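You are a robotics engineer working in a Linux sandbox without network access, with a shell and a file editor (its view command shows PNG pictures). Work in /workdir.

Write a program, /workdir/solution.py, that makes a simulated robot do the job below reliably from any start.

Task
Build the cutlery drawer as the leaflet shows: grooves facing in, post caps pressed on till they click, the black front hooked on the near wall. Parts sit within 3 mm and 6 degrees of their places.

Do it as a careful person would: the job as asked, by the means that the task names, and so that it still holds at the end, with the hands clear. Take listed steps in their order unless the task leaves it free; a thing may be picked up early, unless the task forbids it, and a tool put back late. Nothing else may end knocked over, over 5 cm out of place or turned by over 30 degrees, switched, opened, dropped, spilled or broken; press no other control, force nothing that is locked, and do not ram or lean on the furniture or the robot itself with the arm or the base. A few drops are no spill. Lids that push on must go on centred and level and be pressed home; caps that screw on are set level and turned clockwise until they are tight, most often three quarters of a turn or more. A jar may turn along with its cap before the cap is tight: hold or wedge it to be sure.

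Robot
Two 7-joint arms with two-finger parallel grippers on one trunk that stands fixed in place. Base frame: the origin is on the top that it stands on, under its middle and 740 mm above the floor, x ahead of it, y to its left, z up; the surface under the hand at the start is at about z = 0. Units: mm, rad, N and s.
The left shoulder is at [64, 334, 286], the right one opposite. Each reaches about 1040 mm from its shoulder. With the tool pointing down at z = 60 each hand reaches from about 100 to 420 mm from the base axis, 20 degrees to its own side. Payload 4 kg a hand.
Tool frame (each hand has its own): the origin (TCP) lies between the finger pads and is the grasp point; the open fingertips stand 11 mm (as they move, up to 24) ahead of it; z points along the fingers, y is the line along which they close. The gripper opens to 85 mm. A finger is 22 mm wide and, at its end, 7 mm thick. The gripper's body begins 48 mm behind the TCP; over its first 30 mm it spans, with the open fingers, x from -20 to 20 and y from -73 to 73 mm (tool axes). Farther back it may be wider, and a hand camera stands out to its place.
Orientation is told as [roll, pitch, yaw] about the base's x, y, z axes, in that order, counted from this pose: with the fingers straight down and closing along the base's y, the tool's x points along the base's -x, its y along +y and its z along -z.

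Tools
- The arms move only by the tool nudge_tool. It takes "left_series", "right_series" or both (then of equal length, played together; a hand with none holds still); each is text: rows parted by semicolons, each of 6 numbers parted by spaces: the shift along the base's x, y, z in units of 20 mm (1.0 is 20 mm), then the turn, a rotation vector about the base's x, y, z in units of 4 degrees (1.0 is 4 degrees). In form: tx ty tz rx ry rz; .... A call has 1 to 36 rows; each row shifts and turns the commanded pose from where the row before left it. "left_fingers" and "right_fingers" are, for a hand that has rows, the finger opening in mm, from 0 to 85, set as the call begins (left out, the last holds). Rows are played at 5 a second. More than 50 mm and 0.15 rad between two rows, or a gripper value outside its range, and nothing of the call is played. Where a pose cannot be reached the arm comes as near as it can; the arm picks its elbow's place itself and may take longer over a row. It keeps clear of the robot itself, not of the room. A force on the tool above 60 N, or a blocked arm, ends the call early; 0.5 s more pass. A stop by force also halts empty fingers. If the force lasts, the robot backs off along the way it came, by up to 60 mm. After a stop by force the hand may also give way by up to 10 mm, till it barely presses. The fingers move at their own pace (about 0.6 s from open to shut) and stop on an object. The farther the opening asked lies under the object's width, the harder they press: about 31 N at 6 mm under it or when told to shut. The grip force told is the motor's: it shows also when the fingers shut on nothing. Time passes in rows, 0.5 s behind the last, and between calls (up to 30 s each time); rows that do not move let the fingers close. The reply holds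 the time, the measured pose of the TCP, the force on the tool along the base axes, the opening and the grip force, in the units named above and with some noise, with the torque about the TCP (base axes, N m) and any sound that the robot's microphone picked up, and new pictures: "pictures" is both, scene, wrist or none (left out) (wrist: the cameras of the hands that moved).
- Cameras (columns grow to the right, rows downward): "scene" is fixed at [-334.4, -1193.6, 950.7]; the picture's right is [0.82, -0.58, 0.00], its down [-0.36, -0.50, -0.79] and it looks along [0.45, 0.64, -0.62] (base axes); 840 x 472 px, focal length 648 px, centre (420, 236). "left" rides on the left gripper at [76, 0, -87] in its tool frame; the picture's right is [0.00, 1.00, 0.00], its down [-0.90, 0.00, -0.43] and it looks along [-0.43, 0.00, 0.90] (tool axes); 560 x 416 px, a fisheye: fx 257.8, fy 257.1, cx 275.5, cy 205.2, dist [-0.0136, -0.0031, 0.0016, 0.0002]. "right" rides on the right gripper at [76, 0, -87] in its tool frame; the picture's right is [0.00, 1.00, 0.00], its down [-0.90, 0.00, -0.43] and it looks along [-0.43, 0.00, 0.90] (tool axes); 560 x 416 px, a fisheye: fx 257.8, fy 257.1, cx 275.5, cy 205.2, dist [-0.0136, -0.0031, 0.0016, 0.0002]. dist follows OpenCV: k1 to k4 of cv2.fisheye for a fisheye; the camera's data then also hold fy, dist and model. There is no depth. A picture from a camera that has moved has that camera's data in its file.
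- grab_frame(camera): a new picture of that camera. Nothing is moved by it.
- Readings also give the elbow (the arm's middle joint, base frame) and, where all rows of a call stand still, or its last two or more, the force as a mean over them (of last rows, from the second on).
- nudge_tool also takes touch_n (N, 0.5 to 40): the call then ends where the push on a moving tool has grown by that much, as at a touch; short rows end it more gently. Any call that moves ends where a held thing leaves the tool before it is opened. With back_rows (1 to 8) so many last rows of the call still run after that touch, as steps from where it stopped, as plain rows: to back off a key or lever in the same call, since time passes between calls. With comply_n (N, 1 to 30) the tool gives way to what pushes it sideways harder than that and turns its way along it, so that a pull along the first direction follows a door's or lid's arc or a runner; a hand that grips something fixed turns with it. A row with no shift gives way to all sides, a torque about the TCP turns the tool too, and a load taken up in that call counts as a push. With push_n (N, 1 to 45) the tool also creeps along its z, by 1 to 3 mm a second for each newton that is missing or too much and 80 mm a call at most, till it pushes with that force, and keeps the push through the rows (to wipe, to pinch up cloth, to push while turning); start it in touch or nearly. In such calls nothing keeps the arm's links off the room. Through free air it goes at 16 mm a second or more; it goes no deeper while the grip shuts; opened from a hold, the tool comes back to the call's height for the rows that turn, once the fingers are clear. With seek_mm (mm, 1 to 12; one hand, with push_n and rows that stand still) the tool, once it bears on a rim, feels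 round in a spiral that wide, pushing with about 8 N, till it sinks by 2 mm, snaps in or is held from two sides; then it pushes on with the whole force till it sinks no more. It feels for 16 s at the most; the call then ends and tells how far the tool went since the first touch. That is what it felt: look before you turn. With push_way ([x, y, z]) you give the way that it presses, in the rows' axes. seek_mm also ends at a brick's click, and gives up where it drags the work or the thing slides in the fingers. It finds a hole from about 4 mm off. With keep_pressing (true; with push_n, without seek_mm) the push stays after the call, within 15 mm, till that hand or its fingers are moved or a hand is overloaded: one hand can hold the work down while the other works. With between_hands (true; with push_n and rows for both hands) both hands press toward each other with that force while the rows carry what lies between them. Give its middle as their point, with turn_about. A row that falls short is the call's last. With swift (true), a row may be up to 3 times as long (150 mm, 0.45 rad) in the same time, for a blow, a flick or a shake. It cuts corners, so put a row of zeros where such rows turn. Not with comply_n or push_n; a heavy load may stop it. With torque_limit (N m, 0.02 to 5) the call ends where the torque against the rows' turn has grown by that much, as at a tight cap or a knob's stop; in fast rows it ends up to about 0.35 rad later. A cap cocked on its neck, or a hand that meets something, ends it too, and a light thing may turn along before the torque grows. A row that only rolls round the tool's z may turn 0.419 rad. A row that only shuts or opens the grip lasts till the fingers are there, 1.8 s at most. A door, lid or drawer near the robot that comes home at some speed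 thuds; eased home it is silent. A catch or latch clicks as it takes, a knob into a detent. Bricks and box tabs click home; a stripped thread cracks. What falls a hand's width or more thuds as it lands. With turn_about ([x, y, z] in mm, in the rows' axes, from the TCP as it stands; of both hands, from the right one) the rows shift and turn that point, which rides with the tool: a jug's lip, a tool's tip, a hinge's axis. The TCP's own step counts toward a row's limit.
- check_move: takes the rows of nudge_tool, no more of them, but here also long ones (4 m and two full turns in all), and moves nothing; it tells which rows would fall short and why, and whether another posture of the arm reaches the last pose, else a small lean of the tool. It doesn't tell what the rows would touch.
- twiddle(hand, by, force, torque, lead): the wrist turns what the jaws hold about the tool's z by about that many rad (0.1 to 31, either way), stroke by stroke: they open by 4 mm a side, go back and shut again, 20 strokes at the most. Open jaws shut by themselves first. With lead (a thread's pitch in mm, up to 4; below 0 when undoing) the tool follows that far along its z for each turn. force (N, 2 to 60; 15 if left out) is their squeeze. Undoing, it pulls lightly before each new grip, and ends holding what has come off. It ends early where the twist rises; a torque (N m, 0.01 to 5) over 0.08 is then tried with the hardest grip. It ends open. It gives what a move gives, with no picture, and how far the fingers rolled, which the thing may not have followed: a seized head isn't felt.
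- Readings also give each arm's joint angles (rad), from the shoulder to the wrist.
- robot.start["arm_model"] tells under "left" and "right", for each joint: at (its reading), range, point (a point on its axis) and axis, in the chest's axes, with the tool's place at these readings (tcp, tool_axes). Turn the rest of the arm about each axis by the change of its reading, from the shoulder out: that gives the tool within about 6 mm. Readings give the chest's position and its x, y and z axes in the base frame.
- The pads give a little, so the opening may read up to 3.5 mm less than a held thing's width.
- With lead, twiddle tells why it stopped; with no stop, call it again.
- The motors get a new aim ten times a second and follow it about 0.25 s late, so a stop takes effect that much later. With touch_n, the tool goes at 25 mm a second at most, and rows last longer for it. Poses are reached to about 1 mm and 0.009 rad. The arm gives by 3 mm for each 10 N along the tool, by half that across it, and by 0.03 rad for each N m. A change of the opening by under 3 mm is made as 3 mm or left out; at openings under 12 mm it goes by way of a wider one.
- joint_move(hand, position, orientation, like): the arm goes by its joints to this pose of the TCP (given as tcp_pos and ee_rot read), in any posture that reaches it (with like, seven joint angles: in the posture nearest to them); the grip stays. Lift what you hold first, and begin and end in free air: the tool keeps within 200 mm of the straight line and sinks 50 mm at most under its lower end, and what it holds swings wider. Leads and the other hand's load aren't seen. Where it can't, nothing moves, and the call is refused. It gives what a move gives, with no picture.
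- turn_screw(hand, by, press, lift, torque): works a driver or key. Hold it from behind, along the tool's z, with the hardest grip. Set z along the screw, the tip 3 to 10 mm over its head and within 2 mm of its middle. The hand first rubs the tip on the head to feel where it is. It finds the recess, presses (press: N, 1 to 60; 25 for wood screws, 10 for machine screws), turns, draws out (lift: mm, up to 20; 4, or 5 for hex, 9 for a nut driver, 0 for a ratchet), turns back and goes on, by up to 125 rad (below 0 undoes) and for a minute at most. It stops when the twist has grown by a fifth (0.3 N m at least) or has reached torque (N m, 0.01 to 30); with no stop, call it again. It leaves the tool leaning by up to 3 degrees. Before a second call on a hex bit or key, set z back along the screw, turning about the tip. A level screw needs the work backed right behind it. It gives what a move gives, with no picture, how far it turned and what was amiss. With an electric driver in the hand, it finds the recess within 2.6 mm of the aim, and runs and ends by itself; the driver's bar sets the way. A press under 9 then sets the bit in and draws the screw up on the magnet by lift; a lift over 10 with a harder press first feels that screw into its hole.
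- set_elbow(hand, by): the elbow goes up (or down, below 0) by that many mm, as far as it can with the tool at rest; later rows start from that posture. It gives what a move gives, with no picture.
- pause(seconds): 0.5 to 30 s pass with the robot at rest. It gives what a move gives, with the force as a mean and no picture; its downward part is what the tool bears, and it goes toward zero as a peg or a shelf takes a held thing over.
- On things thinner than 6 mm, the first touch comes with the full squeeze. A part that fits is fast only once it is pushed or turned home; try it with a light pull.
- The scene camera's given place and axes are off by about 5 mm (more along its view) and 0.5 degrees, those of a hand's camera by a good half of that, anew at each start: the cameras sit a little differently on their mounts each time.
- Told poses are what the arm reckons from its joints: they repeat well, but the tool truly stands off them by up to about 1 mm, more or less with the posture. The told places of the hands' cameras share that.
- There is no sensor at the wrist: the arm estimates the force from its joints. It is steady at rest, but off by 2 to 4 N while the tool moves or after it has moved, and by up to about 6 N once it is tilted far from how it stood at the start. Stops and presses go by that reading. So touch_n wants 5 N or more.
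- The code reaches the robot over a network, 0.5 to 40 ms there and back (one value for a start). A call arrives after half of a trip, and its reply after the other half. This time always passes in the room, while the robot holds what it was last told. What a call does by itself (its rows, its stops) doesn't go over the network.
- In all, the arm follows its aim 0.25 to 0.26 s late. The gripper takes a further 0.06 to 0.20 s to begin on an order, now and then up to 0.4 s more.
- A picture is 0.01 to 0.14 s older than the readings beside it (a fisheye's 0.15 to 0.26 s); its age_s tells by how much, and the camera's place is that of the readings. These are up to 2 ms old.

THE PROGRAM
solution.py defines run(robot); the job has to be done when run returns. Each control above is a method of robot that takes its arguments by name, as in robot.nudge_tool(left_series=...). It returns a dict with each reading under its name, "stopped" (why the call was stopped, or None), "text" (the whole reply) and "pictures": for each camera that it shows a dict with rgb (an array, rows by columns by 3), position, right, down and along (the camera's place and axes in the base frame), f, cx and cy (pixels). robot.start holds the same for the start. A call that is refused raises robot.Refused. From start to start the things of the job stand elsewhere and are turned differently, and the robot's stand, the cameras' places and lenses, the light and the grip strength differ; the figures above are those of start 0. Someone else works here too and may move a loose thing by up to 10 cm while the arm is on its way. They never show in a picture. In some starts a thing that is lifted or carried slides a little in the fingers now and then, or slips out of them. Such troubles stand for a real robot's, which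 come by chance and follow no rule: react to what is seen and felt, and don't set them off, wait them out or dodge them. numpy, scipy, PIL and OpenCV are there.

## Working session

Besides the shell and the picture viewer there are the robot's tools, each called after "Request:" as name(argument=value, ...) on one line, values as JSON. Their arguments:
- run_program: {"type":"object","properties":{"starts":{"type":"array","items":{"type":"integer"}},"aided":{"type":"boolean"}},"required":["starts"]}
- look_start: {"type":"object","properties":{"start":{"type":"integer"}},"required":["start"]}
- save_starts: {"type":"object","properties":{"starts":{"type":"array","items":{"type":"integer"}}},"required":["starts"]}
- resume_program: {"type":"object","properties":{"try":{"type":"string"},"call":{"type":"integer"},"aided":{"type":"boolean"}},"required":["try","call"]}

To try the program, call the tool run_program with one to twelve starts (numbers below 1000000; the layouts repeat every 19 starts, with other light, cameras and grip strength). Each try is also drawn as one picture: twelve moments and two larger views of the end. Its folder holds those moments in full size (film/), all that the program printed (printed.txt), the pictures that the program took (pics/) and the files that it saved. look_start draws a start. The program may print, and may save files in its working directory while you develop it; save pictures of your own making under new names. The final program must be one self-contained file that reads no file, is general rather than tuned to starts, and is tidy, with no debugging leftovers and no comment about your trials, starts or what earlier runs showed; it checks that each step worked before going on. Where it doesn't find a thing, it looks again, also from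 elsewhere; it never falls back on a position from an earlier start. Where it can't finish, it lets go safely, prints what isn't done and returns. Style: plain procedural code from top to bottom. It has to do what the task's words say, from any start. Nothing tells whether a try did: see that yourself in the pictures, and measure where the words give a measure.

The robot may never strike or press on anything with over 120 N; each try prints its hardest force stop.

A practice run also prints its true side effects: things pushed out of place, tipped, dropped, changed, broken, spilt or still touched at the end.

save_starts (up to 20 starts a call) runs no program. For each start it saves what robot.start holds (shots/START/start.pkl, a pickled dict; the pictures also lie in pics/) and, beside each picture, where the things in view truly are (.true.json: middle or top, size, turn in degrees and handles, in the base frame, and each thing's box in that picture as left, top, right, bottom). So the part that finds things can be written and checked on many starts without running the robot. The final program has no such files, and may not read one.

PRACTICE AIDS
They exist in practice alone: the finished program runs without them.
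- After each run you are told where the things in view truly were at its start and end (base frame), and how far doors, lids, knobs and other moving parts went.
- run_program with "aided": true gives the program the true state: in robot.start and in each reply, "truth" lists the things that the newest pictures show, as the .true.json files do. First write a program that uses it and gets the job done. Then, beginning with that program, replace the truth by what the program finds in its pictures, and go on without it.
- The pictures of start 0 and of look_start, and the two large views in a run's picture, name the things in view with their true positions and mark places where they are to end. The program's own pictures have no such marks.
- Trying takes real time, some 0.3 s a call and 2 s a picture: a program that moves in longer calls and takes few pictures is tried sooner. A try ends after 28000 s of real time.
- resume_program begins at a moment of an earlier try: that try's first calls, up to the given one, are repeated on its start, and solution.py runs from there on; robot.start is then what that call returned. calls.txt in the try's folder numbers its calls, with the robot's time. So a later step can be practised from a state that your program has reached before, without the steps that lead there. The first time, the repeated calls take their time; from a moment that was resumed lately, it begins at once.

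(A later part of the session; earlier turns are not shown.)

```bash
cd /workdir; cat src/50_steps.py
```

```text
# ---------------------------------------------------------------- getting to know the bench

def viewpoint(hand, point, height, yaws):
    """The easiest pose that has the hand's camera over the point, or as near to that as the arm can."""
    points, outward = hand_points(85), unit(point[:2] - cell.shoulder[hand][:2])
    for shift in (0, 30, -30, 60, -60, 100, -100, 150, -150, 200, -200):
        tools = [pose(*(point[:2] + shift * outward), height, rz=yaw) @ pose(-25) @ DOWN for yaw in yaws]
        costs = [easy(hand, tool, points) + 0.1 * abs(wrap(heading(tool) - heading(cell.aim[hand]))) for tool in tools]
        if np.isfinite(min(costs)):
            return tools[int(np.argmin(costs))]
    raise Trouble("the %s hand cannot look there" % hand)


def nearest_hand(point):
    return min(HANDS, key=lambda hand: np.linalg.norm(point[:2] - cell.shoulder[hand][:2]))


def look_over(hand, point, height, yaws=np.arange(8) * np.pi / 4):
    travel(hand, viewpoint(hand, point, height, yaws), fingers=85)
    return look(hand)


def find_drawer():
    """Finds the drawer's bottom from high up and returns the views taken."""
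    views = []
    for x, y in ((365, 250), (365, 480), (520, 200)):
        for hand in HANDS[::-1]:
            cell.parked = dict.fromkeys(HANDS, True)
            views.append(look_over(hand, np.array([x, y * np.sign(cell.shoulder[hand][1])]), 400, [0]))
        cell.parked = dict.fromkeys(HANDS, False)
        score, drawer = max((spot_drawer(view) for view in views[-2:]), key=lambda find: find[0])
        if score > 0.55:
            cell.drawer = drawer
            return views
    raise Trouble("the drawer's bottom was not found")


def calibrate(hand, views):
    """Finds how the hand's camera truly sits, and its white, from views of the drawer's bottom."""
    def arrange(values):
        for view in views:
            view.camera = view.told @ pose(*values[:6])
        return [(view, BOTTOM, cell.drawer @ pose(*values[6:9], rz=values[9]), ()) for view in near]

    near = [view for view in views if np.linalg.norm(view.tool[:2, 3] - cell.drawer[:2, 3]) < 600]
    values, _, found = settle(arrange, np.zeros(10), (3, 3, 4, 0.007, 0.007, 0.007, 8, 8, 1, 0.05), (8, 5, 3, 2, 1.5))
    if found.mean() < 0.5:
        raise Trouble("the %s camera does not make out the drawer's bottom" % hand)
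    cell.mount[hand], cell.drawer = pose(*values[:6]), arrange(values)[0][2]
    cell.drawer_for[hand] = cell.drawer
    plate = apply(cell.drawer, box_points([(-70, 70, -110, 110, FLOOR, FLOOR)], 10))
    cell.white[hand] = np.median([np.median(sample(view.rgb, project(view, plate[visible(view, plate)])), 0)
                                  for view in near if visible(view, plate).sum() > 100], 0)


def bench_spots(hand, shift=(0, 0, 0)):
    """The places round the drawer, on this hand's side, where parts are looked for."""
    spots = [(0, -440, 0), (-110, -290, 0), (-180, -80, 0), (-180, 90, 0), (-90, 325, 0), (50, 325, 0)]
    return [point for point in apply(cell.drawer, np.add(spots, shift)) if nearest_hand(point) == hand]


def survey():
    """Looks over the drawer and round it with both hands, and takes stock of the loose parts."""
    views = find_drawer()
    for hand in HANDS[::-1]:
        spots, middle = bench_spots(hand), cell.drawer[:3, 3]
        views += [look_over(hand, point, 240, [0]) for point in spots if point[1] < middle[1]]
        for yaw, height in ((np.pi / 2, 215), (0, 130), (-np.pi / 2, 215)):
            views.append(look_over(hand, middle, height, [heading(cell.drawer) + yaw]))
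        views += [look_over(hand, point, 240, [0]) for point in spots if point[1] >= middle[1]]
        calibrate(hand, [view for view in views if view.hand == hand])
    cell.leaflets = leaflet_edge(views)
    take_stock(views, cell.drawer @ pose(-100, -40), (620, 1300))
    cell.slots = [part for part in cell.loose if part.form in RAILS]


def look_about(stands):
    """The views from those of the (hand, point, height, yaws) that can be reached."""
    views = []
    for stand in stands:
        with suppress(Trouble):
            views.append(look_over(*stand))
    if not views:
        raise Trouble("no hand gets to a place to look from")
    return views


def search_near(centre):
    """Looks round a place from two sides, and takes stock there anew."""
    views = look_about([(nearest_hand(centre), centre + shift, 230) for shift in ((0, 45, 0), (0, -45, 0))])
    cell.loose = [part for part in cell.loose if np.linalg.norm(part.at[:2, 3] - centre[:2]) > 110]
    take_stock(views, pose(*centre[:2]), (560, 560))


def search_bench(attempt):
    """Looks over the whole bench again, from other places at each attempt. Returns the views."""
    shift = apply(pose(rz=2.1 * attempt), (0, 70, 0))
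    stands = [(hand, point, 290) for hand in HANDS[::-1] for point in bench_spots(hand, shift)]
    views = look_about(stands + [(nearest_hand(cell.drawer[:3, 3]), cell.drawer[:3, 3] + shift / 2, 250)])
    cell.loose = []
    take_stock(views, cell.drawer @ pose(-100, -40), (620, 1300))
    return views


# ---------------------------------------------------------------- choosing a grip

def handling(depth, spare, offsets, tilt, turns, rims):
    return SimpleNamespace(depth=depth, spare=spare, offsets=offsets, tilt=tilt, turns=turns, rims=rims)


# For each form: how far down the fingertips take it and how much wider they open; where along it they may
# take it (towards the camera, best first) and at what tilt the camera has its ends or grooves in view;
# in how many turns it fits its seat; and how far above its seat it has something to enter.
HANDLING = {
    LONG_WALL: handling(26, 18, (0, 12, -12), 0, 1, (60,)),
    SHORT_WALL: handling(24, 18, (-6, -14, 8), 0, 1, (60,)),
    LONG_DIVIDER: handling(24, 20, (0, 12, -12), 0, 2, (60,)),
    CROSS_DIVIDER: handling(22, 20, (17, -17), 9, 2, (60, 21)),
    BIN: handling(12, 16, (0, 15, -15), 0, 2, (60, 42)),
    CAP: handling(12, 16, (0,), 0, 12, ()),
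    FRONT: handling(12, 20, (0, 15, -15, 30, -30), 0, 1, (14,))}
TILTS = (0, 5, -5, 9, -9, 16, -16, 24, -24, 32, -32, 40, -40, 47, -47)


def grips(form):
    """Tool poses in the part's frame, each with a cost and the width that is gripped."""
    way = HANDLING[form]
    places = [(1.2 * np.sqrt(rank), pose(offset), form.size[1]) for rank, offset in enumerate(way.offsets)]
    if form is BIN:  # or by one of its walls
        places += [(4, pose(*side * np.array(wall[:2]), rz=wall[2]), 2.2)
                   for wall in ((38.4, 0, np.pi / 2), (0, 26.4, 0)) for side in (-1, 1)]
    turns = np.arange(0, 360, 15 if form is CAP else 180) * DEG
    for (cost, place, width), turn, tilt in itertools.product(places, turns, TILTS):
        height = form.size[2] - way.depth + 11 * abs(np.sin(tilt * DEG))
        tips = pose(rz=turn) @ place @ pose(z=height, ry=tilt * DEG)
        yield cost + abs(tilt - way.tilt) / 8, tips @ DOWN @ pose(z=-finger_lead(width)), width


def lookout(part, grip):
    """The pose over a grip from which the camera has the part in view; of a board, the top face alone."""
    form, above = part.form, raised(grip, 65 + part.form.size[0] / 6)
    eye, limit = apply(above, CAMERA)[0], form.size[0] / 2 - 14
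    return part.at @ pose((np.clip(eye, -limit, limit) - eye) * (form in BOARDS)) @ above


def bumps(tool, points, things):
    """Whether the points of a hand that comes straight down to this pose meet one of the things."""
    points = apply(tool, points)
    points = points[points[:, 2] < 110]
    return any(inside(form.bulk - (0, 0, 0, 0, 100, 0), apply(np.linalg.inv(at), points), (2.5, 2.5, 1.5)).any()
               for form, at in things if np.linalg.norm(at[:2, 3] - tool[:2, 3]) < 330)


def alike(first, second):
    change = unpose(between(first, second))
    return np.linalg.norm(change[:3]) < 15 and np.linalg.norm(change[3:]) < 0.2


def workable(plan):
    """Whether the hand has reach and room for a plan, both at the part and at the seat."""
    part = plan.part
    points = hand_points(plan.wide)
    take, put = part.at @ plan.grip, cell.drawer @ plan.seat @ plan.grip
    stops = [raised(tool, up) for tool in (take, put) for up in (0, 25, 85)] + [lookout(part, plan.grip)]
    return (all(np.isfinite(easy(plan.hand, tool, points)) for tool in stops)
            and not bumps(take, points, scenery()) and not bumps(put, points, scenery(part)))


def plan_grip(part, seat):
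    """The hand, the grip and the turn of the seat that are easiest both at the part and at the seat, or None."""
    form, way, plans = part.form, HANDLING[part.form], []
    seats = [seat @ pose(rz=2 * np.pi * k / way.turns) for k in range(way.turns)]
    hull = hand_points(form.size[1] + way.spare)[::11]
    for hand, (cost, grip, width) in itertools.product(HANDS, grips(form)):
        take = part.at @ grip
        cost += easy(hand, take, hull) + 0.3 * cell.parked[hand] + 0.1 * abs(wrap(heading(take) - heading(cell.aim[hand])))
        if not np.isfinite(cost):
            continue
        cost -= 1.5 * alike(cell.aim[hand], lookout(part, grip))
        cost += 3 * sum(np.linalg.norm(tool[:3, 3] - take[:3, 3]) < 10 and abs(tool[:3, 1] @ take[:3, 1]) > 0.92
                        for tool in cell.shunned)
        for turned in seats:
            put = cell.drawer @ turned @ grip
            twist = abs(posture(hand, put)[3] - posture(hand, take)[3])
            plans.append(SimpleNamespace(cost=cost + easy(hand, put, hull) + 0.08 * twist, part=part, form=form,
                                         hand=hand, grip=grip, width=width, wide=width + way.spare, seat=turned))
    return next((plan for plan in sorted(plans, key=lambda plan: plan.cost) if plan.cost < np.inf and workable(plan)), None)


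def next_plan(form):
    """Shares the parts of this form out among their free seats, and returns the plan for the first."""
    plans = [[plan_grip(part, seat) for part in in_stock(form)] for seat in free_seats(form)]
    pairs = linear_sum_assignment(np.array([[plan.cost if plan else 1e3 for plan in row] for row in plans]))
    chosen = [plans[seat][part] for seat, part in zip(*pairs) if plans[seat][part]]
    if not chosen:
        raise Lost("no %s was found that a hand can take to its place" % form.name)
    return chosen[0]


# ---------------------------------------------------------------- picking up and putting back

def approach(form):
    """Goes to a part of this form and measures it from close by. Returns the plan for it."""
    plan = next_plan(form)
    for _ in range(6):
        part, hand, above = plan.part, plan.hand, lookout(plan.part, plan.grip)
        cell.shunned.append(part.at @ plan.grip)  # till the hand has got there
        travel(hand, above, fingers=max(45, plan.wide))
        cell.shunned.pop()
        if not find_near(part, look(hand)):
            search_near(part.at[:3, 3])
            plan = next_plan(form)
            continue
        trace("pre", form.name, hand, np.round(unpose(part.at), 2), np.round(unpose(between(DOWN, plan.grip)), 2), plan.width)
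        plan = plan_grip(part, plan.seat) or next_plan(form)
        if plan.hand == hand and alike(above, lookout(plan.part, plan.grip)):
            return plan
    raise Lost("the %s is not clearly seen" % form.name)


def write_off(part):
    """Takes a part out of the stock, to be looked for where it was."""
    cell.loose.remove(part)
    cell.astray.append(Part(part.form, part.at))


def close_on(load):
    """Shuts the fingers on a part. Its plan becomes the load, and tells how the part is held."""
    hand = load.hand
    play(hand, [cell.aim[hand]] * 3, max(0, load.width - 8))
    miss = unpose(between(load.part.at @ load.grip, measured(hand))) * (1, 0, 1, 0, 1, 0)  # the jaws centre it sideways
    load.held = np.linalg.inv(load.grip @ pose(*miss))
    load.origin, load.sag, cell.load = measured(hand) @ load.held, 0.0, load
    cell.loose, cell.astray = ([part for part in parts if part is not load.part] for parts in (cell.loose, cell.astray))


def pick_up(load):
    """Takes a standing part as planned and lifts it."""
    hand, tool = load.hand, load.part.at @ load.grip
    play(hand, steps(cell.aim[hand], raised(tool, 60), 25), load.wide)
    stopped = glide(hand, raised(tool, HANDLING[load.form].depth + 4), 25)
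    anchor(hand)
    if stopped or glide(hand, tool, 5, touch_n=7):
        cell.shunned.append(tool)
        write_off(load.part)
        raise Trouble("the fingers met something on their way to the %s" % load.form.name)
    close_on(load)
    carry(load, steps(tool, raised(tool, 20), 7) + steps(raised(tool, 20), raised(tool, 100), 27))


def holds(load):
    return abs(opening(load.hand) - load.width) < min(3.6, 0.6 * load.width)


def carry(load, poses, **options):
    """Moves the hand that has a load, and checks that it still has it."""
    stopped = play(load.hand, poses, **options)
    if not holds(load):
        raise Trouble("the %s is not in the fingers" % load.form.name)
    return stopped


def tool_for(load, at):
    return at @ np.linalg.inv(load.held)


def transport(load, at):
    """Takes the load through free air to a pose."""
    travel(load.hand, tool_for(load, at))
    if not holds(load):
        raise Trouble("the %s is not in the fingers" % load.form.name)


def bring(load, at, length=5.0, **options):
    return carry(load, steps(cell.aim[load.hand], tool_for(load, at), length), **options)


def height_over(load, goal):
    return (measured(load.hand) @ load.held)[2, 3] - goal[2, 3]


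def wiggle(load, start, drop, size):
    """Lets the load feel its way down by so much, swaying along, across and about the vertical."""
    poses = []
    for k in range(1, 49):
        fade, down = size * min(1, k / 3, (48 - k) / 6), np.interp(k, (0, 39, 48), (0, 0.6 * drop, drop))
        along, across, turn = fade * np.sin(k * np.array([0.7, 0.93, 0.52])) * (2.0, 1.4, 0.7)
        poses.append(tool_for(load, raised(start, -down) @ pose(along, across, rz=turn / max(80, load.form.size[0] / 2))))
    carry(load, poses)


def toe_in(load, rim, size):
    """Lets a board feel its way into its two slots, one end after the other. Each end goes in
    drawn back from its slot's bottom, since an end that catches only turns the board in the fingers."""
    side, poses = np.sign(apply(np.linalg.inv(load.held), (10, 0, 0))[0]), []
    for k in range(57):
        first, second = (np.interp(k, (0, 22, 56), (top + load.sag, middle, -8)) for top, middle in ((2.5, -4), (11.5, 5)))
        along = np.interp(k, (20, 24, 50, 56), (-1.3, 1.2, 1.2, 0))
        across = 2.2 * size * min(1, k / 2, (56 - k) / 6) * np.sin(0.9 * k)
        lean = side * (second - first) / load.form.size[0]
        poses.append(tool_for(load, rim @ pose(side * along, across, (first + second) / 2, ry=lean)))
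    carry(load, poses)


def lower(load, goal, size):
    """Lowers the load into its seat, feeling its way at each rim. Returns whether it got down."""
    hand, rims = load.hand, HANDLING[load.form].rims
    for rim in rims:
        slots = load.form in BOARDS and rim == rims[0]
        start = raised(goal, rim + (7 if slots else 2.5) + load.sag)
        if bring(load, start, touch_n=12):
            trace("lowered", rim, height_over(load, goal), True)
            return False
        anchor(hand)
        free = force(hand)
        if slots:
            toe_in(load, raised(goal, rim), size)
        else:
            wiggle(load, start, 12 + load.sag, size)
        push = (force(hand) - free)[:2]
        trace("pushed", np.round(push, 1), height_over(load, goal) - rim)
        goal = pose(*np.clip(0.3 * push, -1.5, 1.5) * (np.abs(push) > 2)) @ goal
    touch_down(load, goal)
    trace("lowered", 0, height_over(load, goal), False)
    return height_over(load, goal) < 7


def touch_down(load, goal):
    """Lowers the load till it rests on something, at the latest a little under its goal."""
    if not bring(load, raised(goal, min(2.5 + load.sag, height_over(load, goal))), touch_n=12):
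        bring(load, raised(goal, -5), 2, touch_n=10)


def let_go(load, back=45, up=0):
    """Opens the fingers and draws the hand away, back along its axis or up."""
    hand, tool = load.hand, measured(load.hand)
    play(hand, [tool] * 3, load.wide)
    if cell.load is load:
        cell.load = None
    glide(hand, raised(backed(tool, back), up), 14)
    anchor(hand)


def set_down(load, at):
    """Stands the load in a rack or on the bench, and lets go of it."""
    transport(load, raised(at, 125))
    bring(load, raised(at, 50), 25)
    if abs(at[2, 3] - RACK) < 2 and lean_of(at) < 5 * DEG:
        bring(load, raised(at, RAIL - RACK + 3), touch_n=10)
        wiggle(load, raised(at, height_over(load, at) + 1), 10, 1.2)
    touch_down(load, at)
    trace("set down", height_over(load, at))
    let_go(load)


def put_back(load):
    """Puts the load back where it was taken from, which sets it straight again."""
    at = cell.aim[load.hand] @ load.held
    if at[2, 3] < RIM + 15 and bring(load, at_height(at, RIM + 15), touch_n=8):
        bring(load, at, touch_n=8)
        let_go(load, 0, 40)
        cell.astray.append(Part(load.form, at, 1.0))
        raise Trouble("the %s is stuck" % load.form.name)
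    set_down(load, load.origin)
    if hasattr(load, "seat"):
        cell.loose.append(load.part)
    else:
        cell.astray.append(Part(load.form, load.origin, 1.0))


# ---------------------------------------------------------------- measuring over the drawer

def sight_drawer(view, others):
    """The drawer's pose as this view sees it, and where the built boards stand within their play."""
    def placed(values):
        drawer, shifts = cell.drawer_for[view.hand] @ pose(*values[:6]), values[6:].reshape(-1, 2)
        return [(BOTTOM, drawer)] + [(form, drawer @ seat @ pose(*shift)) for (form, seat), shift in zip(cell.built, shifts)]

    def arrange(values):
        things = placed(values)
        return [(view, form, at, [other for other in things + others if other[1] is not at])
                for form, at in things if form in BOARDS + [BOTTOM]]

    spread = [0.8, 0.8, 0.15, 0.0004, 0.0004, 0.003]
    spread += [slack * (form in BOARDS) for form, _ in cell.built for slack in (0.8, 0.4)]
    values, _, found = settle(arrange, np.zeros(len(spread)), spread, (8, 5, 3, 2, 1.5))
    trace("drawer", np.round(values[:3], 1), np.round(values[3:6] / DEG, 2), len(found), round(found.mean(), 2), np.round(values[6:14], 1))
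    if found.mean() < 0.4:
        raise Trouble("the drawer is not clearly seen")
    return placed(values)


def first_step(view, at, edges, reach):
    """How far along a board's x from the points of one of its cross edges it first ends, within a reach."""
    middle, outward = edges[:, 0].mean(0), (edges[0, 2] + edges[0, 3]) * (1, 1, 0)
    points = middle + np.outer((-0.8, -0.4, 0, 0.4, 0.8), (0, 1, 0))
    scale = np.linalg.norm(np.diff(project(view, apply(at, [points[0], points[0] + outward])), axis=0))
    pixels = int(min(30, reach * scale))
    shifts = np.arange(-4 * pixels, 4 * pixels + 1) / 4 / scale
    colours = sample(view.rgb, project(view, apply(at, points[:, None] + shifts[:, None] * outward)))
    if middle[2] == 0:  # an end face has shadows on it, but is warmer than what lies beyond its foot
        warmth = np.log(colours.mean(0) / cell.white[view.hand] + 0.05) @ (1, 0, -1)
        return shifts[gaussian_filter1d(warmth, 4, order=1).argmin()] * outward[0]
    contrast = colour_steps(colours.mean(0)[None])[1][0]
    capped = np.minimum(contrast, 2.5)
    peaks = (contrast[12:-1] >= contrast[11:-2]) & (contrast[12:-1] > contrast[13:])
    merit = peaks * (capped[12:-1] - np.maximum.accumulate(capped)[:-13])
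    best = 12 + merit.argmax()
    best += contrast[best:best + 14].argmax() if contrast[best:best + 14].max() > 3 * contrast[best] else 0
    return shifts[best] * outward[0]


def upper_edges(form, depth):
    """The edges of the form's faces that look up, down to this depth under its top."""
    edges = form.edges
    return edges[(edges[:, 2:, 2] > 0).any(1) & (edges[:, 0, 2] >= form.size[2] - depth)]


def cross_edges(load):
    """The edges across a held board's outline: the one under the camera and the one behind the fingers."""
    edges = upper_edges(load.form, 0)
    edges = edges[edges[:, 1, 1] != 0]
    eye, grip = apply(np.linalg.inv(load.held), [CAMERA, (0, 0, 0)])[:, 0]
    x, faces_eye = edges[:, 0, 0], (edges[:, 2, 0] + edges[:, 3, 0]) * (eye - edges[:, 0, 0]) > 0
    behind = (grip - x) * np.sign(eye - grip)
    costs = np.abs(x - eye) + 20 * faces_eye, np.where(faces_eye | (behind < 40), np.inf, behind)
    edges[faces_eye & (np.abs(x) == load.form.size[0] / 2), 0, 2] = 0  # an end face in view ends at its foot
    return [edges[x == x[cost.argmin()]] for cost in costs]


def fit_in_hand(load, view, edges, spread, reaches):
    """How far the load lies from where it is reckoned, in the tool's axes, going by these of its edges."""
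    form = replace(load.form, edges=edges)
    values, _, found = settle(lambda v: [(view, form, view.tool @ pose(*v) @ load.held, ())], np.zeros(6), spread, reaches)
    trace("held", np.round(values[:3], 2), np.round(values[3:] / DEG, 2), len(found), round(found.mean(), 2))
    return pose(*values)


def sight_load(load, view):
    """Measures where the load sits in the fingers, taking it to be level and at its height."""
    form, edges = load.form, upper_edges(load.form, 13)
    if form in BOARDS:
        sides = (edges[:, 1, 0] != 0) & (np.abs(edges[:, 0, 1]) == form.size[1] / 2)
        load.held = fit_in_hand(load, view, edges[sides], (0, 1, 0, 0, 0, 0.008), (6, 4, 3, 2)) @ load.held
        shift = first_step(view, view.tool @ load.held, cross_edges(load)[0], 4.5)
        trace("shift", shift * np.sign(load.held[0, 0]))
        load.held = load.held @ pose(shift)
    else:
        load.held = fit_in_hand(load, view, edges, (2, 1, 0, 0, 0, 0.008), (12, 8, 4, 2)) @ load.held


def sag(load, view):
    """How much lower than reckoned a held board's top lies behind the fingers."""
    at, edges = view.tool @ load.held, cross_edges(load)[1]
    ray = apply(np.linalg.inv(at), view.camera[:3, 3]) - edges[0, 0]
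    shift = first_step(view, at, edges, 100)
    return shift * ray[2] / (ray[0] - shift)


# ---------------------------------------------------------------- fitting a part

def line_up(load, things):
    """The load's seat; for a divider, moved so that its ends are over the grooves as the walls now stand."""
    drawer = things[0][1]
    if load.form.colour != "brown":
        return drawer @ load.seat
    walls = [(seat, at) for (form, seat), (_, at) in zip(cell.built, things[1:]) if form.cuts]
    ends = []
    for end in apply(load.seat, np.outer((-0.5, 0.5), load.form.size * (1, 0, 0))):
        seat, at = min(walls, key=lambda wall: abs(apply(np.linalg.inv(wall[0]), end)[1]))
        ends.append(apply(at @ np.linalg.inv(seat), end))
    along = ends[1] - ends[0]
    return pose(*np.mean(ends, 0), rz=np.arctan2(along[1], along[0]))


def take_aim(load):
    """Takes the load over its seat and measures both in one picture. Returns the pose it is to get to."""
    form, held = load.form, load.held
    hover = at_height(cell.drawer_for[load.hand] @ load.seat, 95 if form in BOARDS else 102)
    hover = hover @ pose(0, -3.5 * (form is FRONT))  # clear of the posts
    transport(load, hover)
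    for aside in (0, 16, -16):  # against another background, if it seems to have slid
        if aside:
            bring(load, hover @ pose(0, aside, 10), 12)
        view, load.held = look(load.hand), held
        sight_load(load, view)
        low = abs(sag(load, view)) if form in BOARDS else 0.0
        trace("sag", low)
        if low < 4.5:
            break
    else:
        load.held = held
        raise Trouble("the %s has slid in the fingers" % form.name)
    load.sag, goal = max(0.0, low - 1), line_up(load, sight_drawer(view, [(form, view.tool @ load.held)]))
    if aside:
        bring(load, hover, 12)
    return goal


def press_on(load, goal):
    """Finds the peg with the cap and presses the cap on. Returns whether it clicked."""
    hand = load.hand
    bring(load, raised(goal, 13), touch_n=10)
    anchor(hand)
    bring(load, raised(goal, 8.5), 2, touch_n=7)
    play(hand, [cell.aim[hand]] * 5, push_n=36, seek_mm=5, push_way=[0, 0, -1])
    cell.aim[hand] = measured(hand)
    trace("pressed", height_over(load, goal), np.round(between(goal, measured(hand) @ load.held)[:2, 3], 1))
    return "snap" in cell.reading["text"] or "click" in cell.reading["text"]


def seen_seated(view, form, seat):
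    things = sight_drawer(view, [(form, cell.drawer @ seat)])
    values, _, found = settle(lambda v: [(view, form, things[0][1] @ seat @ pose(*v), things)],
                              np.zeros(6), (1, 0.7, 3, 0.003, 0.02 * (form is not CAP), 0.005), (6, 4, 3, 2, 2))
    trace("built", np.round(values[:3], 1), np.round(values[3:] / DEG, 2), len(found), round(found.mean(), 2))
    return found.mean() > 0.4 and values[2] + abs(values[4]) * form.size[0] / 2 < 5


def seated(hand, form, seat):
    """Looks at a fitted part from one side of it, or from both. Returns whether it is in its seat."""
    inward = seat[:3, 1] * (-np.sign(seat[:3, 3] @ seat[:3, 1]) or 1.0)
    for aside in (70, -45, 30):
        point = apply(cell.drawer, seat[:3, 3] + aside * inward)
        with suppress(Trouble):
            if seen_seated(look_over(hand, point, 200, heading(cell.aim[hand]) + np.arange(8) * np.pi / 4), form, seat):
                return True
    return False
```

```bash
cd /workdir; cat src/60_fallen.py src/70_run.py
```

```text
# ---------------------------------------------------------------- finding a part that has fallen

ALL_ROUND = {"pale": "wood", "brown": "wood", "black": "dark"}  # tints that take in the shaded sides too
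TELLTALES = {  # lines and patches that look uneven only if the part lies the way round that is supposed
    LONG_DIVIDER: [(x - 9, x + 9, y, y, 33, 33) for x in GROOVES for y in (-3.3, 3.3)],
    CROSS_DIVIDER: [(-9, 9, y, y, 7, 11) for y in (-3.3, 3.3)],
    BIN: [(-35, 35, -23, 23, 56.3, 56.3)],
    CAP: [(-6, 6, -6, 6, -0.3, -0.3)],
    FRONT: [(-20, 20, -35.3, -35.3, 28, 52)] + [(x - 25, x + 25, 30.3, 30.3, 58, 58) for x in (-105, 105)]}


def unexplained(view, form):
    """How much each pixel has the form's colour, and whether it counts: not where the hand or a known thing may be the cause."""
    clear = np.zeros(view.rgb.shape[:2], np.uint8)
    cv2.circle(clear[2:-2], (clear.shape[1] // 2, clear.shape[0] // 2), clear.shape[1] // 2 - 12, 1, -1)
    things = [(other.bulk[int(other is BOTTOM):], at) for other, at in scenery() if form is not BIN or other is BIN]
    for boxes, at in things + [(view.outline, view.tool)]:
        for box in boxes:
            pixels = project(view, apply(at, box_points([box + np.tile((-1.5, 1.5), 3)], 25)))
            cv2.fillConvexPoly(clear, cv2.convexHull(pixels.round().astype(np.int32)), 0)
    return np.dstack([likeness(view, ALL_ROUND.get(form.colour, form.colour)) * clear, clear])


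def colour_fit(form, maps, turns, middles):
    """For poses, as rotations and middles: how much more of the form's colour lies within its outline than round it."""
    half = form.size / 2 - 1.5 * (form is CAP) * np.array([1, 1, 0])
    edges = shape("", "", form.size, [np.c_[-half, half].ravel()], 30.0).edges
    within = np.random.default_rng(0).uniform(-1, 1, (48, 3)) * half
    points = np.vstack([within, edges[:, 0] + 3 * (edges[:, 2] + edges[:, 3])])
    points = np.einsum("nij,pj->npi", turns, points) + middles[:, None]
    inner, outer = np.array([0.3, 1]) * 6 * len(maps), np.array([0.3, 1]) * 2 * len(maps)
    for view, image in maps:
        eye = np.einsum("nji,nj->ni", turns, view.camera[:3, 3] - middles)
        facing = np.einsum("pkj,npj->npk", edges[:, 2:], eye[:, None] - edges[:, 0]) > 0
        values = sample(image, project(view, points))
        inner = inner + values[:, :48].sum(1)
        outer = outer + (values[:, 48:] * (facing[..., :1] != facing[..., 1:])).sum(1)
    sunk = np.maximum(np.abs(turns[:, 2]) @ half - middles[:, 2] - 1, 0)
    return inner[:, 0] / inner[:, 1] - outer[:, 0] / outer[:, 1] - 0.03 * sunk


def hot_spots(form, maps, centre, reach, avoid):
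    """Points over the workplace near a centre that have the form's colour in all views, unlike their surroundings."""
    count = int(3 * np.prod(reach)) + 30000
    cloud = centre * (1, 1, 0) + np.random.default_rng(0).uniform((-1, -1, 0), (1, 1, 1), (count, 3)) * (*reach, 110)
    cloud = cloud[inside(WORKPLACE, apply(np.linalg.inv(cell.drawer), cloud), 20)]
    for place in avoid:
        cloud = cloud[np.linalg.norm(cloud[:, :2] - place[:2], axis=1) > 40 + form.size[0] / 2]
    if not len(cloud):
        raise Lost("the %s is not on its part of the bench" % form.name)
    heat = np.zeros(len(cloud))
    for view, image in maps:
        colour = image[..., 0] + 0.3 * (1 - image[..., 1])
        heat += sample(colour - cv2.GaussianBlur(colour, (0, 0), form.size[2] / 2), project(view, cloud))
    return cloud[np.argsort(-heat)[:1000]]


def colour_maps(form, views):
    return [(view, unexplained(view, form)) for view in views]


def likely_poses(form, maps, centre, reach, avoid=()):
    """The poses, however turned, in which a part near the centre best explains the colours in the views."""
    chance, half = np.random.default_rng(0), form.size / 2
    middles = np.tile(hot_spots(form, maps, centre, reach, avoid), (5, 1))
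    turns = Rotation.random(len(middles), random_state=0).as_matrix()
    best = np.argsort(-colour_fit(form, maps, turns, middles))[:48]
    turns, middles = turns[best], middles[best]
    levers = np.hypot(np.roll(half, 1), np.roll(half, 2))
    for step, size in enumerate(np.geomspace(min(14, half[0] / 2), 0.4, 24)):
        moves = chance.normal(0, size, (len(middles), 30, 6)) * (chance.random((len(middles), 30, 6)) < 0.5)
        moves[:, 0] = 0
        moves[:, :10, 0] *= half[0] / half[2]  # a long part may be far out along its length
        twists = Rotation.from_rotvec((moves[..., 3:] / levers).reshape(-1, 3)).as_matrix()
        tried = turns[:, None] @ twists.reshape(-1, 30, 3, 3)
        places = middles[:, None] + np.einsum("nij,nkj->nki", turns, moves[..., :3])
        scores = colour_fit(form, maps, tried.reshape(-1, 3, 3), places.reshape(-1, 3)).reshape(-1, 30)
        kept = np.argsort(-scores.max(1))[:max(6, 48 - 4 * step)]
        turns, middles = (values[kept, scores[kept].argmax(1)] for values in (tried, places))
    poses = np.tile(np.eye(4), (len(turns), 1, 1))
    poses[:, :3, :3], poses[:, :3, 3] = turns, middles
    trace("colour", np.round(np.sort(scores.max(1))[::-1][:6], 2), np.round(middles[0]), np.round(np.arcsin(turns[0][2]) / DEG))
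    return [Part(form, at @ pose(z=-half[2]), score) for at, score in zip(poses, scores[kept].max(1))]


def middle_of(part):
    return apply(part.at, (0, 0, part.form.size[2] / 2))


def turned_over(form, at, **turn):
    """The pose turned about the part's middle."""
    return at @ pose(z=form.size[2] / 2, **turn) @ pose(z=-form.size[2] / 2)


def lookalikes(form, at):
    """The poses in which the form has about the same outline."""
    if form is CAP:
        middle = apply(at, (0, 0, form.size[2] / 2))
        rests = [pose(), pose(rx=np.pi)] + [pose(rz=k * np.pi / 4) @ pose(ry=np.pi / 2) for k in range(8)]
        return [pose(*middle) @ rest @ pose(z=-form.size[2] / 2) for rest in rests]
    if form is BIN:
        return [turned_over(form, at, rx=k * np.pi / 2) for k in range(4)]
    return [at] + [turned_over(form, at, **{axis: np.pi}) for axis in ("rx", "ry", "rz")]


def lowest(form, at):
    points = form.edges[:, 0] if form is CAP else box_points(form.bulk, 300)
    return apply(at, points)[:, 2].min()


def unevenness(form, at, views):
    """How uneven the form's telltales look in this pose: above 0 if it is the right way round."""
    found = []
    for view, box in itertools.product(views, TELLTALES.get(form, ())):
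        points = apply(at, box_points([box], 2))
        points = points[visible(view, points, scenery() + [(form, at)])]
        if len(points) > 15:
            shades = np.log(sample(view.rgb, project(view, points)) / cell.white[view.hand] + 0.05)
            found.append(min(shades.std(0).mean(), 0.3) - 0.1)
    return sum(found) / (len(found) + 1)


def fit_anyhow(form, at, maps):
    """Fits a part's edges to the views, however it lies. Returns it, with how well it fits as its score."""
    views, others, half = [view for view, _ in maps], scenery(), form.size / 2
    spread = np.r_[2, 2, 2, 2 / np.hypot(np.roll(half, 1), np.roll(half, 2))]
    spread[3:] *= (3, 3, 0) if form is CAP else 1

    def placed(values):
        return at @ pose(*values[:3]) @ turned_over(form, np.eye(4), **dict(zip(("rx", "ry", "rz"), values[3:])))

    values, _, found = settle(lambda v: [(view, form, placed(v), others) for view in views], np.zeros(6), spread, (5, 3, 2))
    part = Part(form, placed(values))
    points = apply(part.at, box_points(form.boxes, 8))
    sunk = sum(inside(other.boxes, apply(np.linalg.inv(place), points), -2.5).mean() for other, place in others)
    colour = colour_fit(form, maps, part.at[None, :3, :3], middle_of(part)[None])[0]
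    part.score = (found.sum() / (len(found) + 10) + colour + 2 * unevenness(form, part.at, views)
                  + 0.06 * part.at[2, 2] + 0.03 * min(lowest(form, part.at) + 2, 0) - 3 * sunk)
    trace("fit", np.round(middle_of(part)), np.round(np.arcsin(part.at[2, :3]) / DEG), round(found.mean(), 2), len(found), colour, unevenness(form, part.at, views), sunk, lowest(form, part.at), part.score)
    return part


def look_round(centre, radius, height, angles):
    """Views of a place from round about, with the camera on the far side of the hand."""
    stands = [(nearest_hand(centre), apply(pose(*centre, rz=angle), (radius, 0, 0)), height, angle + np.arange(-2, 3) * 0.6)
              for angle in angles]
    return look_about(stands)


def pin_down(form, views, middle):
    """The part that lies anyhow near a point, fitted to close views by its colour and then by its edges."""
    def best_of(poses):
        return max((fit_anyhow(form, at, maps) for at in poses), key=lambda part: part.score)

    maps = colour_maps(form, views)
    rough = likely_poses(form, maps, middle, 20 + form.size[[0, 0]] / 3)
    part = best_of([find.at for find in rough if find.score > rough[0].score - 0.1])
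    if form in RAILS:  # colours tell least how a board is rolled about its long edges
        part = best_of([part.at @ pose(z=edge, rx=roll * DEG) @ pose(z=-edge)
                        for edge in (0, form.size[2]) for roll in range(-30, 31, 10)])
    part = best_of(lookalikes(form, part.at))
    trace("located", form.name, np.round(middle_of(part), 1), np.round(np.arcsin(part.at[2, :3]) / DEG), part.score, rough[0].score)
    return part


def locate(lost):
    """Finds a part that may lie anyhow near where it was last known: roughly, unless it was seen there, then closely."""
    form, middle = lost.form, middle_of(lost)
    if not lost.score:
        views = look_round(middle, 60, 250, np.arange(4) * np.pi / 2)
        middle = middle_of(likely_poses(form, colour_maps(form, views), middle, (230, 230))[0])
    finds, radius = [], 25 + form.size[0] / 8
    for turn in range(3):
        angles = np.arange(1, 8, 2) * np.pi / 4 + turn * np.pi / 6
        finds.append(pin_down(form, look_round(middle, radius, 125 + middle[2] / 2 + form.size[0] / 6, angles), middle))
        if finds[-1].score > 1.25 and np.linalg.norm((middle_of(finds[-1]) - middle)[:2]) < radius:
            break
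        middle = middle_of(finds[-1])
    part = max(finds, key=lambda part: part.score)
    if part.score < 1.0:
        raise Lost("the %s is not found where it was lost" % form.name)
    if form.cuts and part.at[2, 2] < 0:  # a wall is the same either way up
        part.at = turned_over(form, part.at, ry=np.pi)
    return part


# ---------------------------------------------------------------- standing a fallen part up

def pinch_planes(form):
    """Planes between opposite faces that the fingers can pinch: the pose of each, its half sizes and the width."""
    length, thickness, height = form.size
    planes = [(pose(z=height / 2), length / 2, height / 2, thickness),
              (pose(z=height / 2, rx=np.pi / 2), length / 2, thickness / 2, height)]
    if form is CAP:
        planes[:1] = [(pose(z=height / 2, rz=turn * DEG), 4, height / 2, thickness) for turn in range(0, 180, 15)]
    if form is FRONT:  # or by its handle
        planes.append((pose(0, -30, 40, rx=np.pi / 2), 40, 5, 10))
    if form is BIN:  # or lengthwise, or by one of its walls
        planes.append((pose(z=height / 2, rz=np.pi / 2), thickness / 2, height / 2, length))
        planes += [(pose(0, side * 26.4, height / 2), length / 2, height / 2, 2.2) for side in (-1, 1)]
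        planes += [(pose(side * 38.4, 0, height / 2, rz=np.pi / 2), thickness / 2, height / 2, 2.2) for side in (-1, 1)]
    return planes


@cache
def pinches(form):
    """All grips that leave the hand clear of the part itself: cost, the tool's pose in the part's frame and width."""
    found, own = [], [(form, np.eye(4))]
    for plane, half_x, half_z, width in pinch_planes(form):
        offsets = (0, -28, 28, -45, 45) if half_x > 60 else (0, -18, 18) if half_x > 30 else (0,)
        points = hand_points(min(85, width + 18))
        for offset, angle, depth, side in itertools.product(offsets, np.arange(0, 360, 15) * DEG, (22, 15, 8.5, 5), (0, np.pi)):
            out = min(half_x / (abs(np.sin(angle)) + 1e-9), half_z / (abs(np.cos(angle)) + 1e-9))
            tips = plane @ pose(offset, ry=angle) @ pose(z=out - depth, rz=side)
            lever = abs(apply(tips, (0, 0, depth / 2))[0])
            grip = tips @ DOWN @ pose(z=-finger_lead(width))
            if lever < 50 and depth < 2 * out + 12 and has_room(grip, points, own, 0.5, -np.inf):
                found.append(((22 - depth) / 8 + lever / 18 + max(0, width - 67) / 4 + 2 * (width < 3), grip, width))
    return sorted(found, key=lambda pinch: pinch[0])


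def has_room(tool, points, things, margin=2.0, bench=-3.0):
    """Whether the points of a hand that comes along its own axis to this pose keep clear of the bench and the things."""
    points = np.concatenate([apply(tool @ pose(z=-back), points) for back in (0, 6, 17, 30, 45)])
    return points[:, 2].min() > bench and not any(
        inside(form.bulk, apply(np.linalg.inv(at), points[points[:, 2] < 130]), margin).any()
        for form, at in things if np.linalg.norm(at[:2, 3] - tool[:2, 3]) < 350)


def slant(tool):
    """The cost of holding the tool at a slant, and infinite where that is too flat."""
    lean = lean_of(tool @ DOWN)
    return (lean / (35 * DEG)) ** 2 if lean < 64 * DEG else np.inf


def accessible(plan, at):
    """Whether the hand has the reach and the room to come to a part in this pose, and to lift it."""
    tool, points, things = at @ plan.grip, hand_points(plan.wide), scenery(plan.part)
    start = backed(tool, 45)
    return (has_room(tool, points, things) and not bumps(start, points, things + [(plan.form, at)])
            and all(np.isfinite(easy(plan.hand, stop, points)) for stop in (tool, start, raised(tool, 125), raised(start, 80))))


def takes(part, to_stand=False):
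    """The plans by which a hand can take a part as it lies, the best first."""
    plans, hull = [], hand_points(45)[::11]
    for (cost, grip, width), hand in itertools.product(pinches(part.form), HANDS):
        tool = part.at @ grip
        cost += slant(tool) + (slant(grip) if to_stand else 0)
        if cost < np.inf:
            cost += easy(hand, tool, hull) + 3 * sum(alike(tool, other) for other in cell.shunned)
            plans.append(SimpleNamespace(cost=cost, part=part, form=part.form, hand=hand, grip=grip, width=width,
                                         wide=min(85, width + 18)))
    for plan in sorted((plan for plan in plans if plan.cost < np.inf), key=lambda plan: plan.cost):
        if has_room(part.at @ plan.grip, hand_points(plan.width), scenery(part), 0.0, -0.7) and accessible(plan, part.at):
            yield plan


def gap_between(first, second):
    """How far two parts are apart, seen from above."""
    clouds = [apply(part.at, box_points(part.form.bulk[:1], 25))[:, :2] for part in (first, second)]
    return cKDTree(clouds[0]).query(clouds[1])[0].min()


def free_places(form, rest):
    """Poses, each with a cost, in which the form could be set down in this attitude: in a rack or on the bare bench."""
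    taken = cKDTree(np.concatenate([apply(at, box_points(other.bulk, 12))[:, :2] for other, at in scenery()]))
    rest, found = raised(rest, -lowest(form, rest)), []
    footprint = apply(rest, box_points(form.bulk, 20))
    for x, y, yaw in itertools.product(range(-280, 81, 45), range(-520, 456, 65), range(0, 360, 30)):
        local = pose(x, y, rz=yaw * DEG)
        place = cell.drawer @ local
        room = min(50, taken.query(apply(place, footprint)[:, :2], distance_upper_bound=50)[0].min())
        reach = min(np.linalg.norm(place[:2, 3] - shoulder[:2]) for shoulder in cell.shoulder.values())
        if room > 18 and inside(WORKPLACE, apply(local, footprint)).all():
            found.append((2 + (50 - room) / 15 + abs(reach - 400) / 80, place @ rest))
    for slot in cell.slots:
        if slot.form is form and lean_of(rest) < DEG and not any(overlaps(slot, part.form, part.at) for part in cell.loose):
            found += [(0, slot.at), (0, slot.at @ HALF_TURN)]
    return [(cost, at) for cost, at in found if all(gap_between(Part(form, at), part) > 70 for part in cell.astray)]


def place_for(plan, places, usable):
    """The easiest of the places to which the plan's hand can bring the part and that is usable afterwards, or None."""
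    hull = np.concatenate([hand_points(plan.wide)[::11], apply(np.linalg.inv(plan.grip), box_points(plan.form.bulk, 40))])
    costs = [cost + easy(plan.hand, at @ plan.grip, hull) + np.linalg.norm((at - plan.part.at)[:2, 3]) / 600 for cost, at in places]
    fitting = (places[k][1] for k in np.argsort(costs) if costs[k] < np.inf and accessible(plan, places[k][1]))
    return next((at for at in itertools.islice(fitting, 6) if usable(Part(plan.form, at))), None)


def meeting_pose(giver, taker):
    """A pose of the part in mid-air at which both hands can have their grips on it, or None."""
    left, right = sorted((giver, taker), key=lambda plan: plan.hand)
    up, across = -unit(left.grip[:3, 2] + right.grip[:3, 2]), unit(right.grip[:3, 2] - left.grip[:3, 2])
    frame = pose(*(left.grip[:3, 3] + right.grip[:3, 3]) / 2)
    frame[:3, :3] = np.c_[np.cross(across, up), across, up]
    hull = np.concatenate([hand_points(85)[::11], apply(np.linalg.inv(giver.grip), box_points(giver.form.bulk, 40))])
    poses = [pose(x, y, z, rz=yaw * DEG) @ pose(ry=pitch * DEG) @ np.linalg.inv(frame) for x, y, z, yaw, pitch
             in itertools.product((300, 360, 240), (0, -90, 90), (180, 240), (0, -25, 25), (0, -20))]
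    costs = [sum(easy(plan.hand, backed(at @ plan.grip, by), hull if plan is giver and not by else hull[:60])
                 for plan in (giver, taker) for by in (0, 110)) + (np.inf if lowest(giver.form, at) < 115 else at[2, 3] / 200)
             for at in poses]
    return poses[np.argmin(costs)] if np.isfinite(min(costs)) else None


def takers(giver):
    """The plans by which the other hand can take the part over, from above its top, the best first."""
    form, other = giver.form, HANDS[giver.hand == "left"]
    first = cKDTree(np.concatenate([apply(giver.grip, hand_points(width)) for width in (giver.width, giver.wide)]))
    for cost, grip, width in pinches(form):
        if cost < 3.5 and grip[2, 2] < -0.8 and -0.45 < grip[:3, 2] @ giver.grip[:3, 2] < 0.35 and width < 70:
            if all(apart(first, apply(backed(grip, by), hand_points(width + 30)), 14) for by in (0, 30)):
                yield SimpleNamespace(part=giver.part, form=form, hand=other, grip=grip, width=width, wide=width + 30)


def can_be_fitted(part):
    return any(plan_grip(part, seat) for seat in free_seats(part.form))


def plan_standing(part, plans=None):
    """The plan, with its target, by which one hand stands the part up, or None."""
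    for plan in itertools.islice(plans or takes(part, to_stand=True), 6):
        plan.target = place_for(plan, free_places(part.form, np.eye(4)), can_be_fitted)
        if plan.target is not None:
            return plan
    return None


def rests(plans, upside_down=False):
    """For each plan, the attitudes in which that grip can lay a bin or a cap on its side, or on its top."""
    for plan, sign in itertools.product(plans, (1, -1)):
        across, along = plan.grip[:3, 1], plan.grip[:3, 2]
        side = np.cross((0, 0, 1), across) if abs(across[2]) < 0.1 else np.eye(3)[np.abs(along).argmax()]
        up, rest = sign * (np.eye(3)[2] if upside_down else side), np.eye(4)
        rest[:3, :3] = np.cross(across, up), across, up
        if plan.form in (BIN, CAP) and up[2] < 0.5 and abs(up @ across) < 0.1 and -up @ along > np.cos(50 * DEG):
            yield plan, rest


def plan_rescue(part):
    """Plans for one hand, or for one and then the other, that stand the part up or lay it better for that, or None."""
    direct = plan_standing(part)
    if direct:
        return [direct]
    form, plans = part.form, list(itertools.islice(takes(part), 400))
    for giver in plans[:25] * (form is not CAP):
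        for taker in itertools.islice(takers(giver), 4):
            giver.target = meeting_pose(giver, taker)
            if giver.target is not None and plan_standing(part, [taker]):
                return [giver, taker]
    for upside_down, usable in ((False, plan_standing), (True, lambda laid: any(rests(takes(laid))))):
        for plan, rest in itertools.islice(rests(plans, upside_down), 8):
            plan.target = place_for(plan, free_places(form, rest), usable)
            if plan.target is not None:
                return [plan]
    return None


def overhangs(other, part):
    points = apply(between(other.at, part.at), box_points(part.form.boxes, 5))
    return inside(other.form.bulk - (0, 0, 0, 0, 100, 0), points, -2).any()


def plan_clearing(part):
    """The plan that moves the nearest neighbour of a fallen part out of the way."""
    for other in sorted(cell.loose, key=lambda other: gap_between(other, part) - 50 * overhangs(other, part)):
        plan = gap_between(other, part) < 70 and plan_standing(other)
        if plan:
            return [plan]
    raise Trouble("no hand can stand the fallen %s up" % part.form.name)


def reach_in(plan):
    """Moves the open hand along its own axis to a part. Returns whether it got there; if not, it has drawn back."""
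    hand, start, tool = plan.hand, cell.aim[plan.hand], plan.part.at @ plan.grip
    if not glide(hand, tool, 4, touch_n=7):
        return True
    there = between(measured(hand), tool)[2, 3] < 4  # the fingertips may touch what the part lies on
    glide(hand, backed(measured(hand), 1) if there else start, 10)
    return there


def lift_fallen(load):
    hand, tool = load.hand, load.part.at @ load.grip
    cell.shunned.append(tool)  # should this fail, another grip is tried
    travel(hand, backed(tool, 45), fingers=load.wide)
    if not reach_in(load):
        raise Trouble("the fingers met something on their way to the fallen %s" % load.form.name)
    close_on(load)
    if carry(load, steps(cell.aim[hand], raised(tool, 25), 5), touch_n=12):
        raise Trouble("the fallen %s is stuck" % load.form.name)
    carry(load, steps(cell.aim[hand], raised(tool, 110), 25))


def hand_over(giver, taker):
    """Passes the load from one hand to the other in mid-air."""
    transport(giver, giver.target)
    taker.part = Part(giver.form, measured(giver.hand) @ giver.held)
    travel(taker.hand, backed(taker.part.at @ taker.grip, 80), fingers=taker.wide, alone=False)
    if reach_in(taker):
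        close_on(taker)
    cell.load, free = (taker, giver) if cell.load is taker and holds(taker) else (giver, taker)
    let_go(free, 90)
    park(free.hand, alone=False)
    if free is taker:
        raise Trouble("the other hand did not get hold of the %s" % giver.form.name)
    taker.origin = taker.target


def retrieve():
    """Finds the part that last went astray. If it neither stands nor sits in its seat, it is stood up."""
    part = locate(cell.astray.pop())
    form, upright, at = part.form, lean_of(part.at) < 5 * DEG, between(cell.drawer, part.at)
    seats = [seat for seat in free_seats(form) if upright and np.linalg.norm(seat[:3, 3] - at[:3, 3]) < 3]
    if seats:
        cell.built.append((form, seats[0]))
    elif upright and abs(part.at[2, 3] - footing(part)) < 3.5 and can_be_fitted(part):
        cell.loose.append(Part(form, pose(*part.at[:3, 3], rz=heading(part.at))))
    else:
        plans = not any(overhangs(other, part) for other in cell.loose) and plan_rescue(part)
        cell.astray.append(part)
        plans = plans or plan_clearing(part)
        for plan in plans: trace("rescue", plan.form.name, plan.hand, plan.width, np.round(unpose(plan.grip), 2), np.round(unpose(plan.target), 2))
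        lift_fallen(plans[0])
        if plans[1:]:
            hand_over(*plans)
        set_down(plans[-1], plans[-1].target)
        cell.astray.append(Part(plans[-1].form, plans[-1].target, 1.0))


# ---------------------------------------------------------------- the whole job

def free_hands():
    """Puts back what is held, or notes where it was lost, and lifts both hands clear."""
    load = cell.load
    if load and holds(load):
        put_back(load)
    elif load:
        cell.astray.append(Part(load.form, measured(load.hand) @ load.held))
        trace("LOST", np.round(middle_of(cell.astray[-1])))
        let_go(load)
    for hand in HANDS:
        if measured(hand)[2, 3] < 130:
            glide(hand, at_height(measured(hand), 130), 12)
            anchor(hand)


def recover(form, trouble, attempt):
    """After a step that did not work out: frees the hands, and finds and stands up what has gone astray."""
    free_hands()
    if isinstance(trouble, Lost):
        maps = colour_maps(form, search_bench(attempt))
        find = likely_poses(form, maps, cell.drawer[:3, 3] - (100, 0, 0), (250, 600), cell.searched)[0]
        if find.score > 0.42 or len(in_stock(form)) < len(free_seats(form)):
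            cell.astray.append(find)
            cell.searched.append(middle_of(find))
    for _ in range(8):
        if cell.astray:
            retrieve()
    if cell.astray:
        raise Trouble("the %s cannot be stood up" % cell.astray[-1].form.name)


def fit_part(form):
    """Fits one part of this form, trying again where a step fails."""
    trouble, count = None, len(free_seats(form))
    for attempt in range(12):
        try:
            recover(form, trouble, attempt)
            if len(free_seats(form)) < count:  # it was found in its seat
                return
            load = approach(form)
            pick_up(load)
            goal = take_aim(load)
            if not (press_on(load, goal) if form is CAP else lower(load, goal, 1 + 0.15 * min(attempt, 4))):
                raise Trouble("the %s does not go into its place" % form.name)
            let_go(load, 0, 40)
            if not seated(load.hand, form, load.seat):
                cell.astray.append(Part(form, goal, 1.0))
                raise Trouble("the %s is not seen in its place" % form.name)
            cell.built.append((form, load.seat))
            return
        except Trouble as error:
            trace("TROUBLE", error)
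            trouble = error
    raise trouble


def run(robot):
    wake(robot)
    try:
        survey()
        for form in SEATS:
            while free_seats(form):
                fit_part(form)
    except Trouble as trouble:
        print("Not done:", trouble)
        print("Not built in:", ", ".join(form.name for form in SEATS for _ in free_seats(form)))
    for step in [free_hands] + [lambda hand=hand: park(hand) for hand in HANDS]:
        try:
            step()
        except Trouble as trouble:
            print("Not done:", trouble)
```

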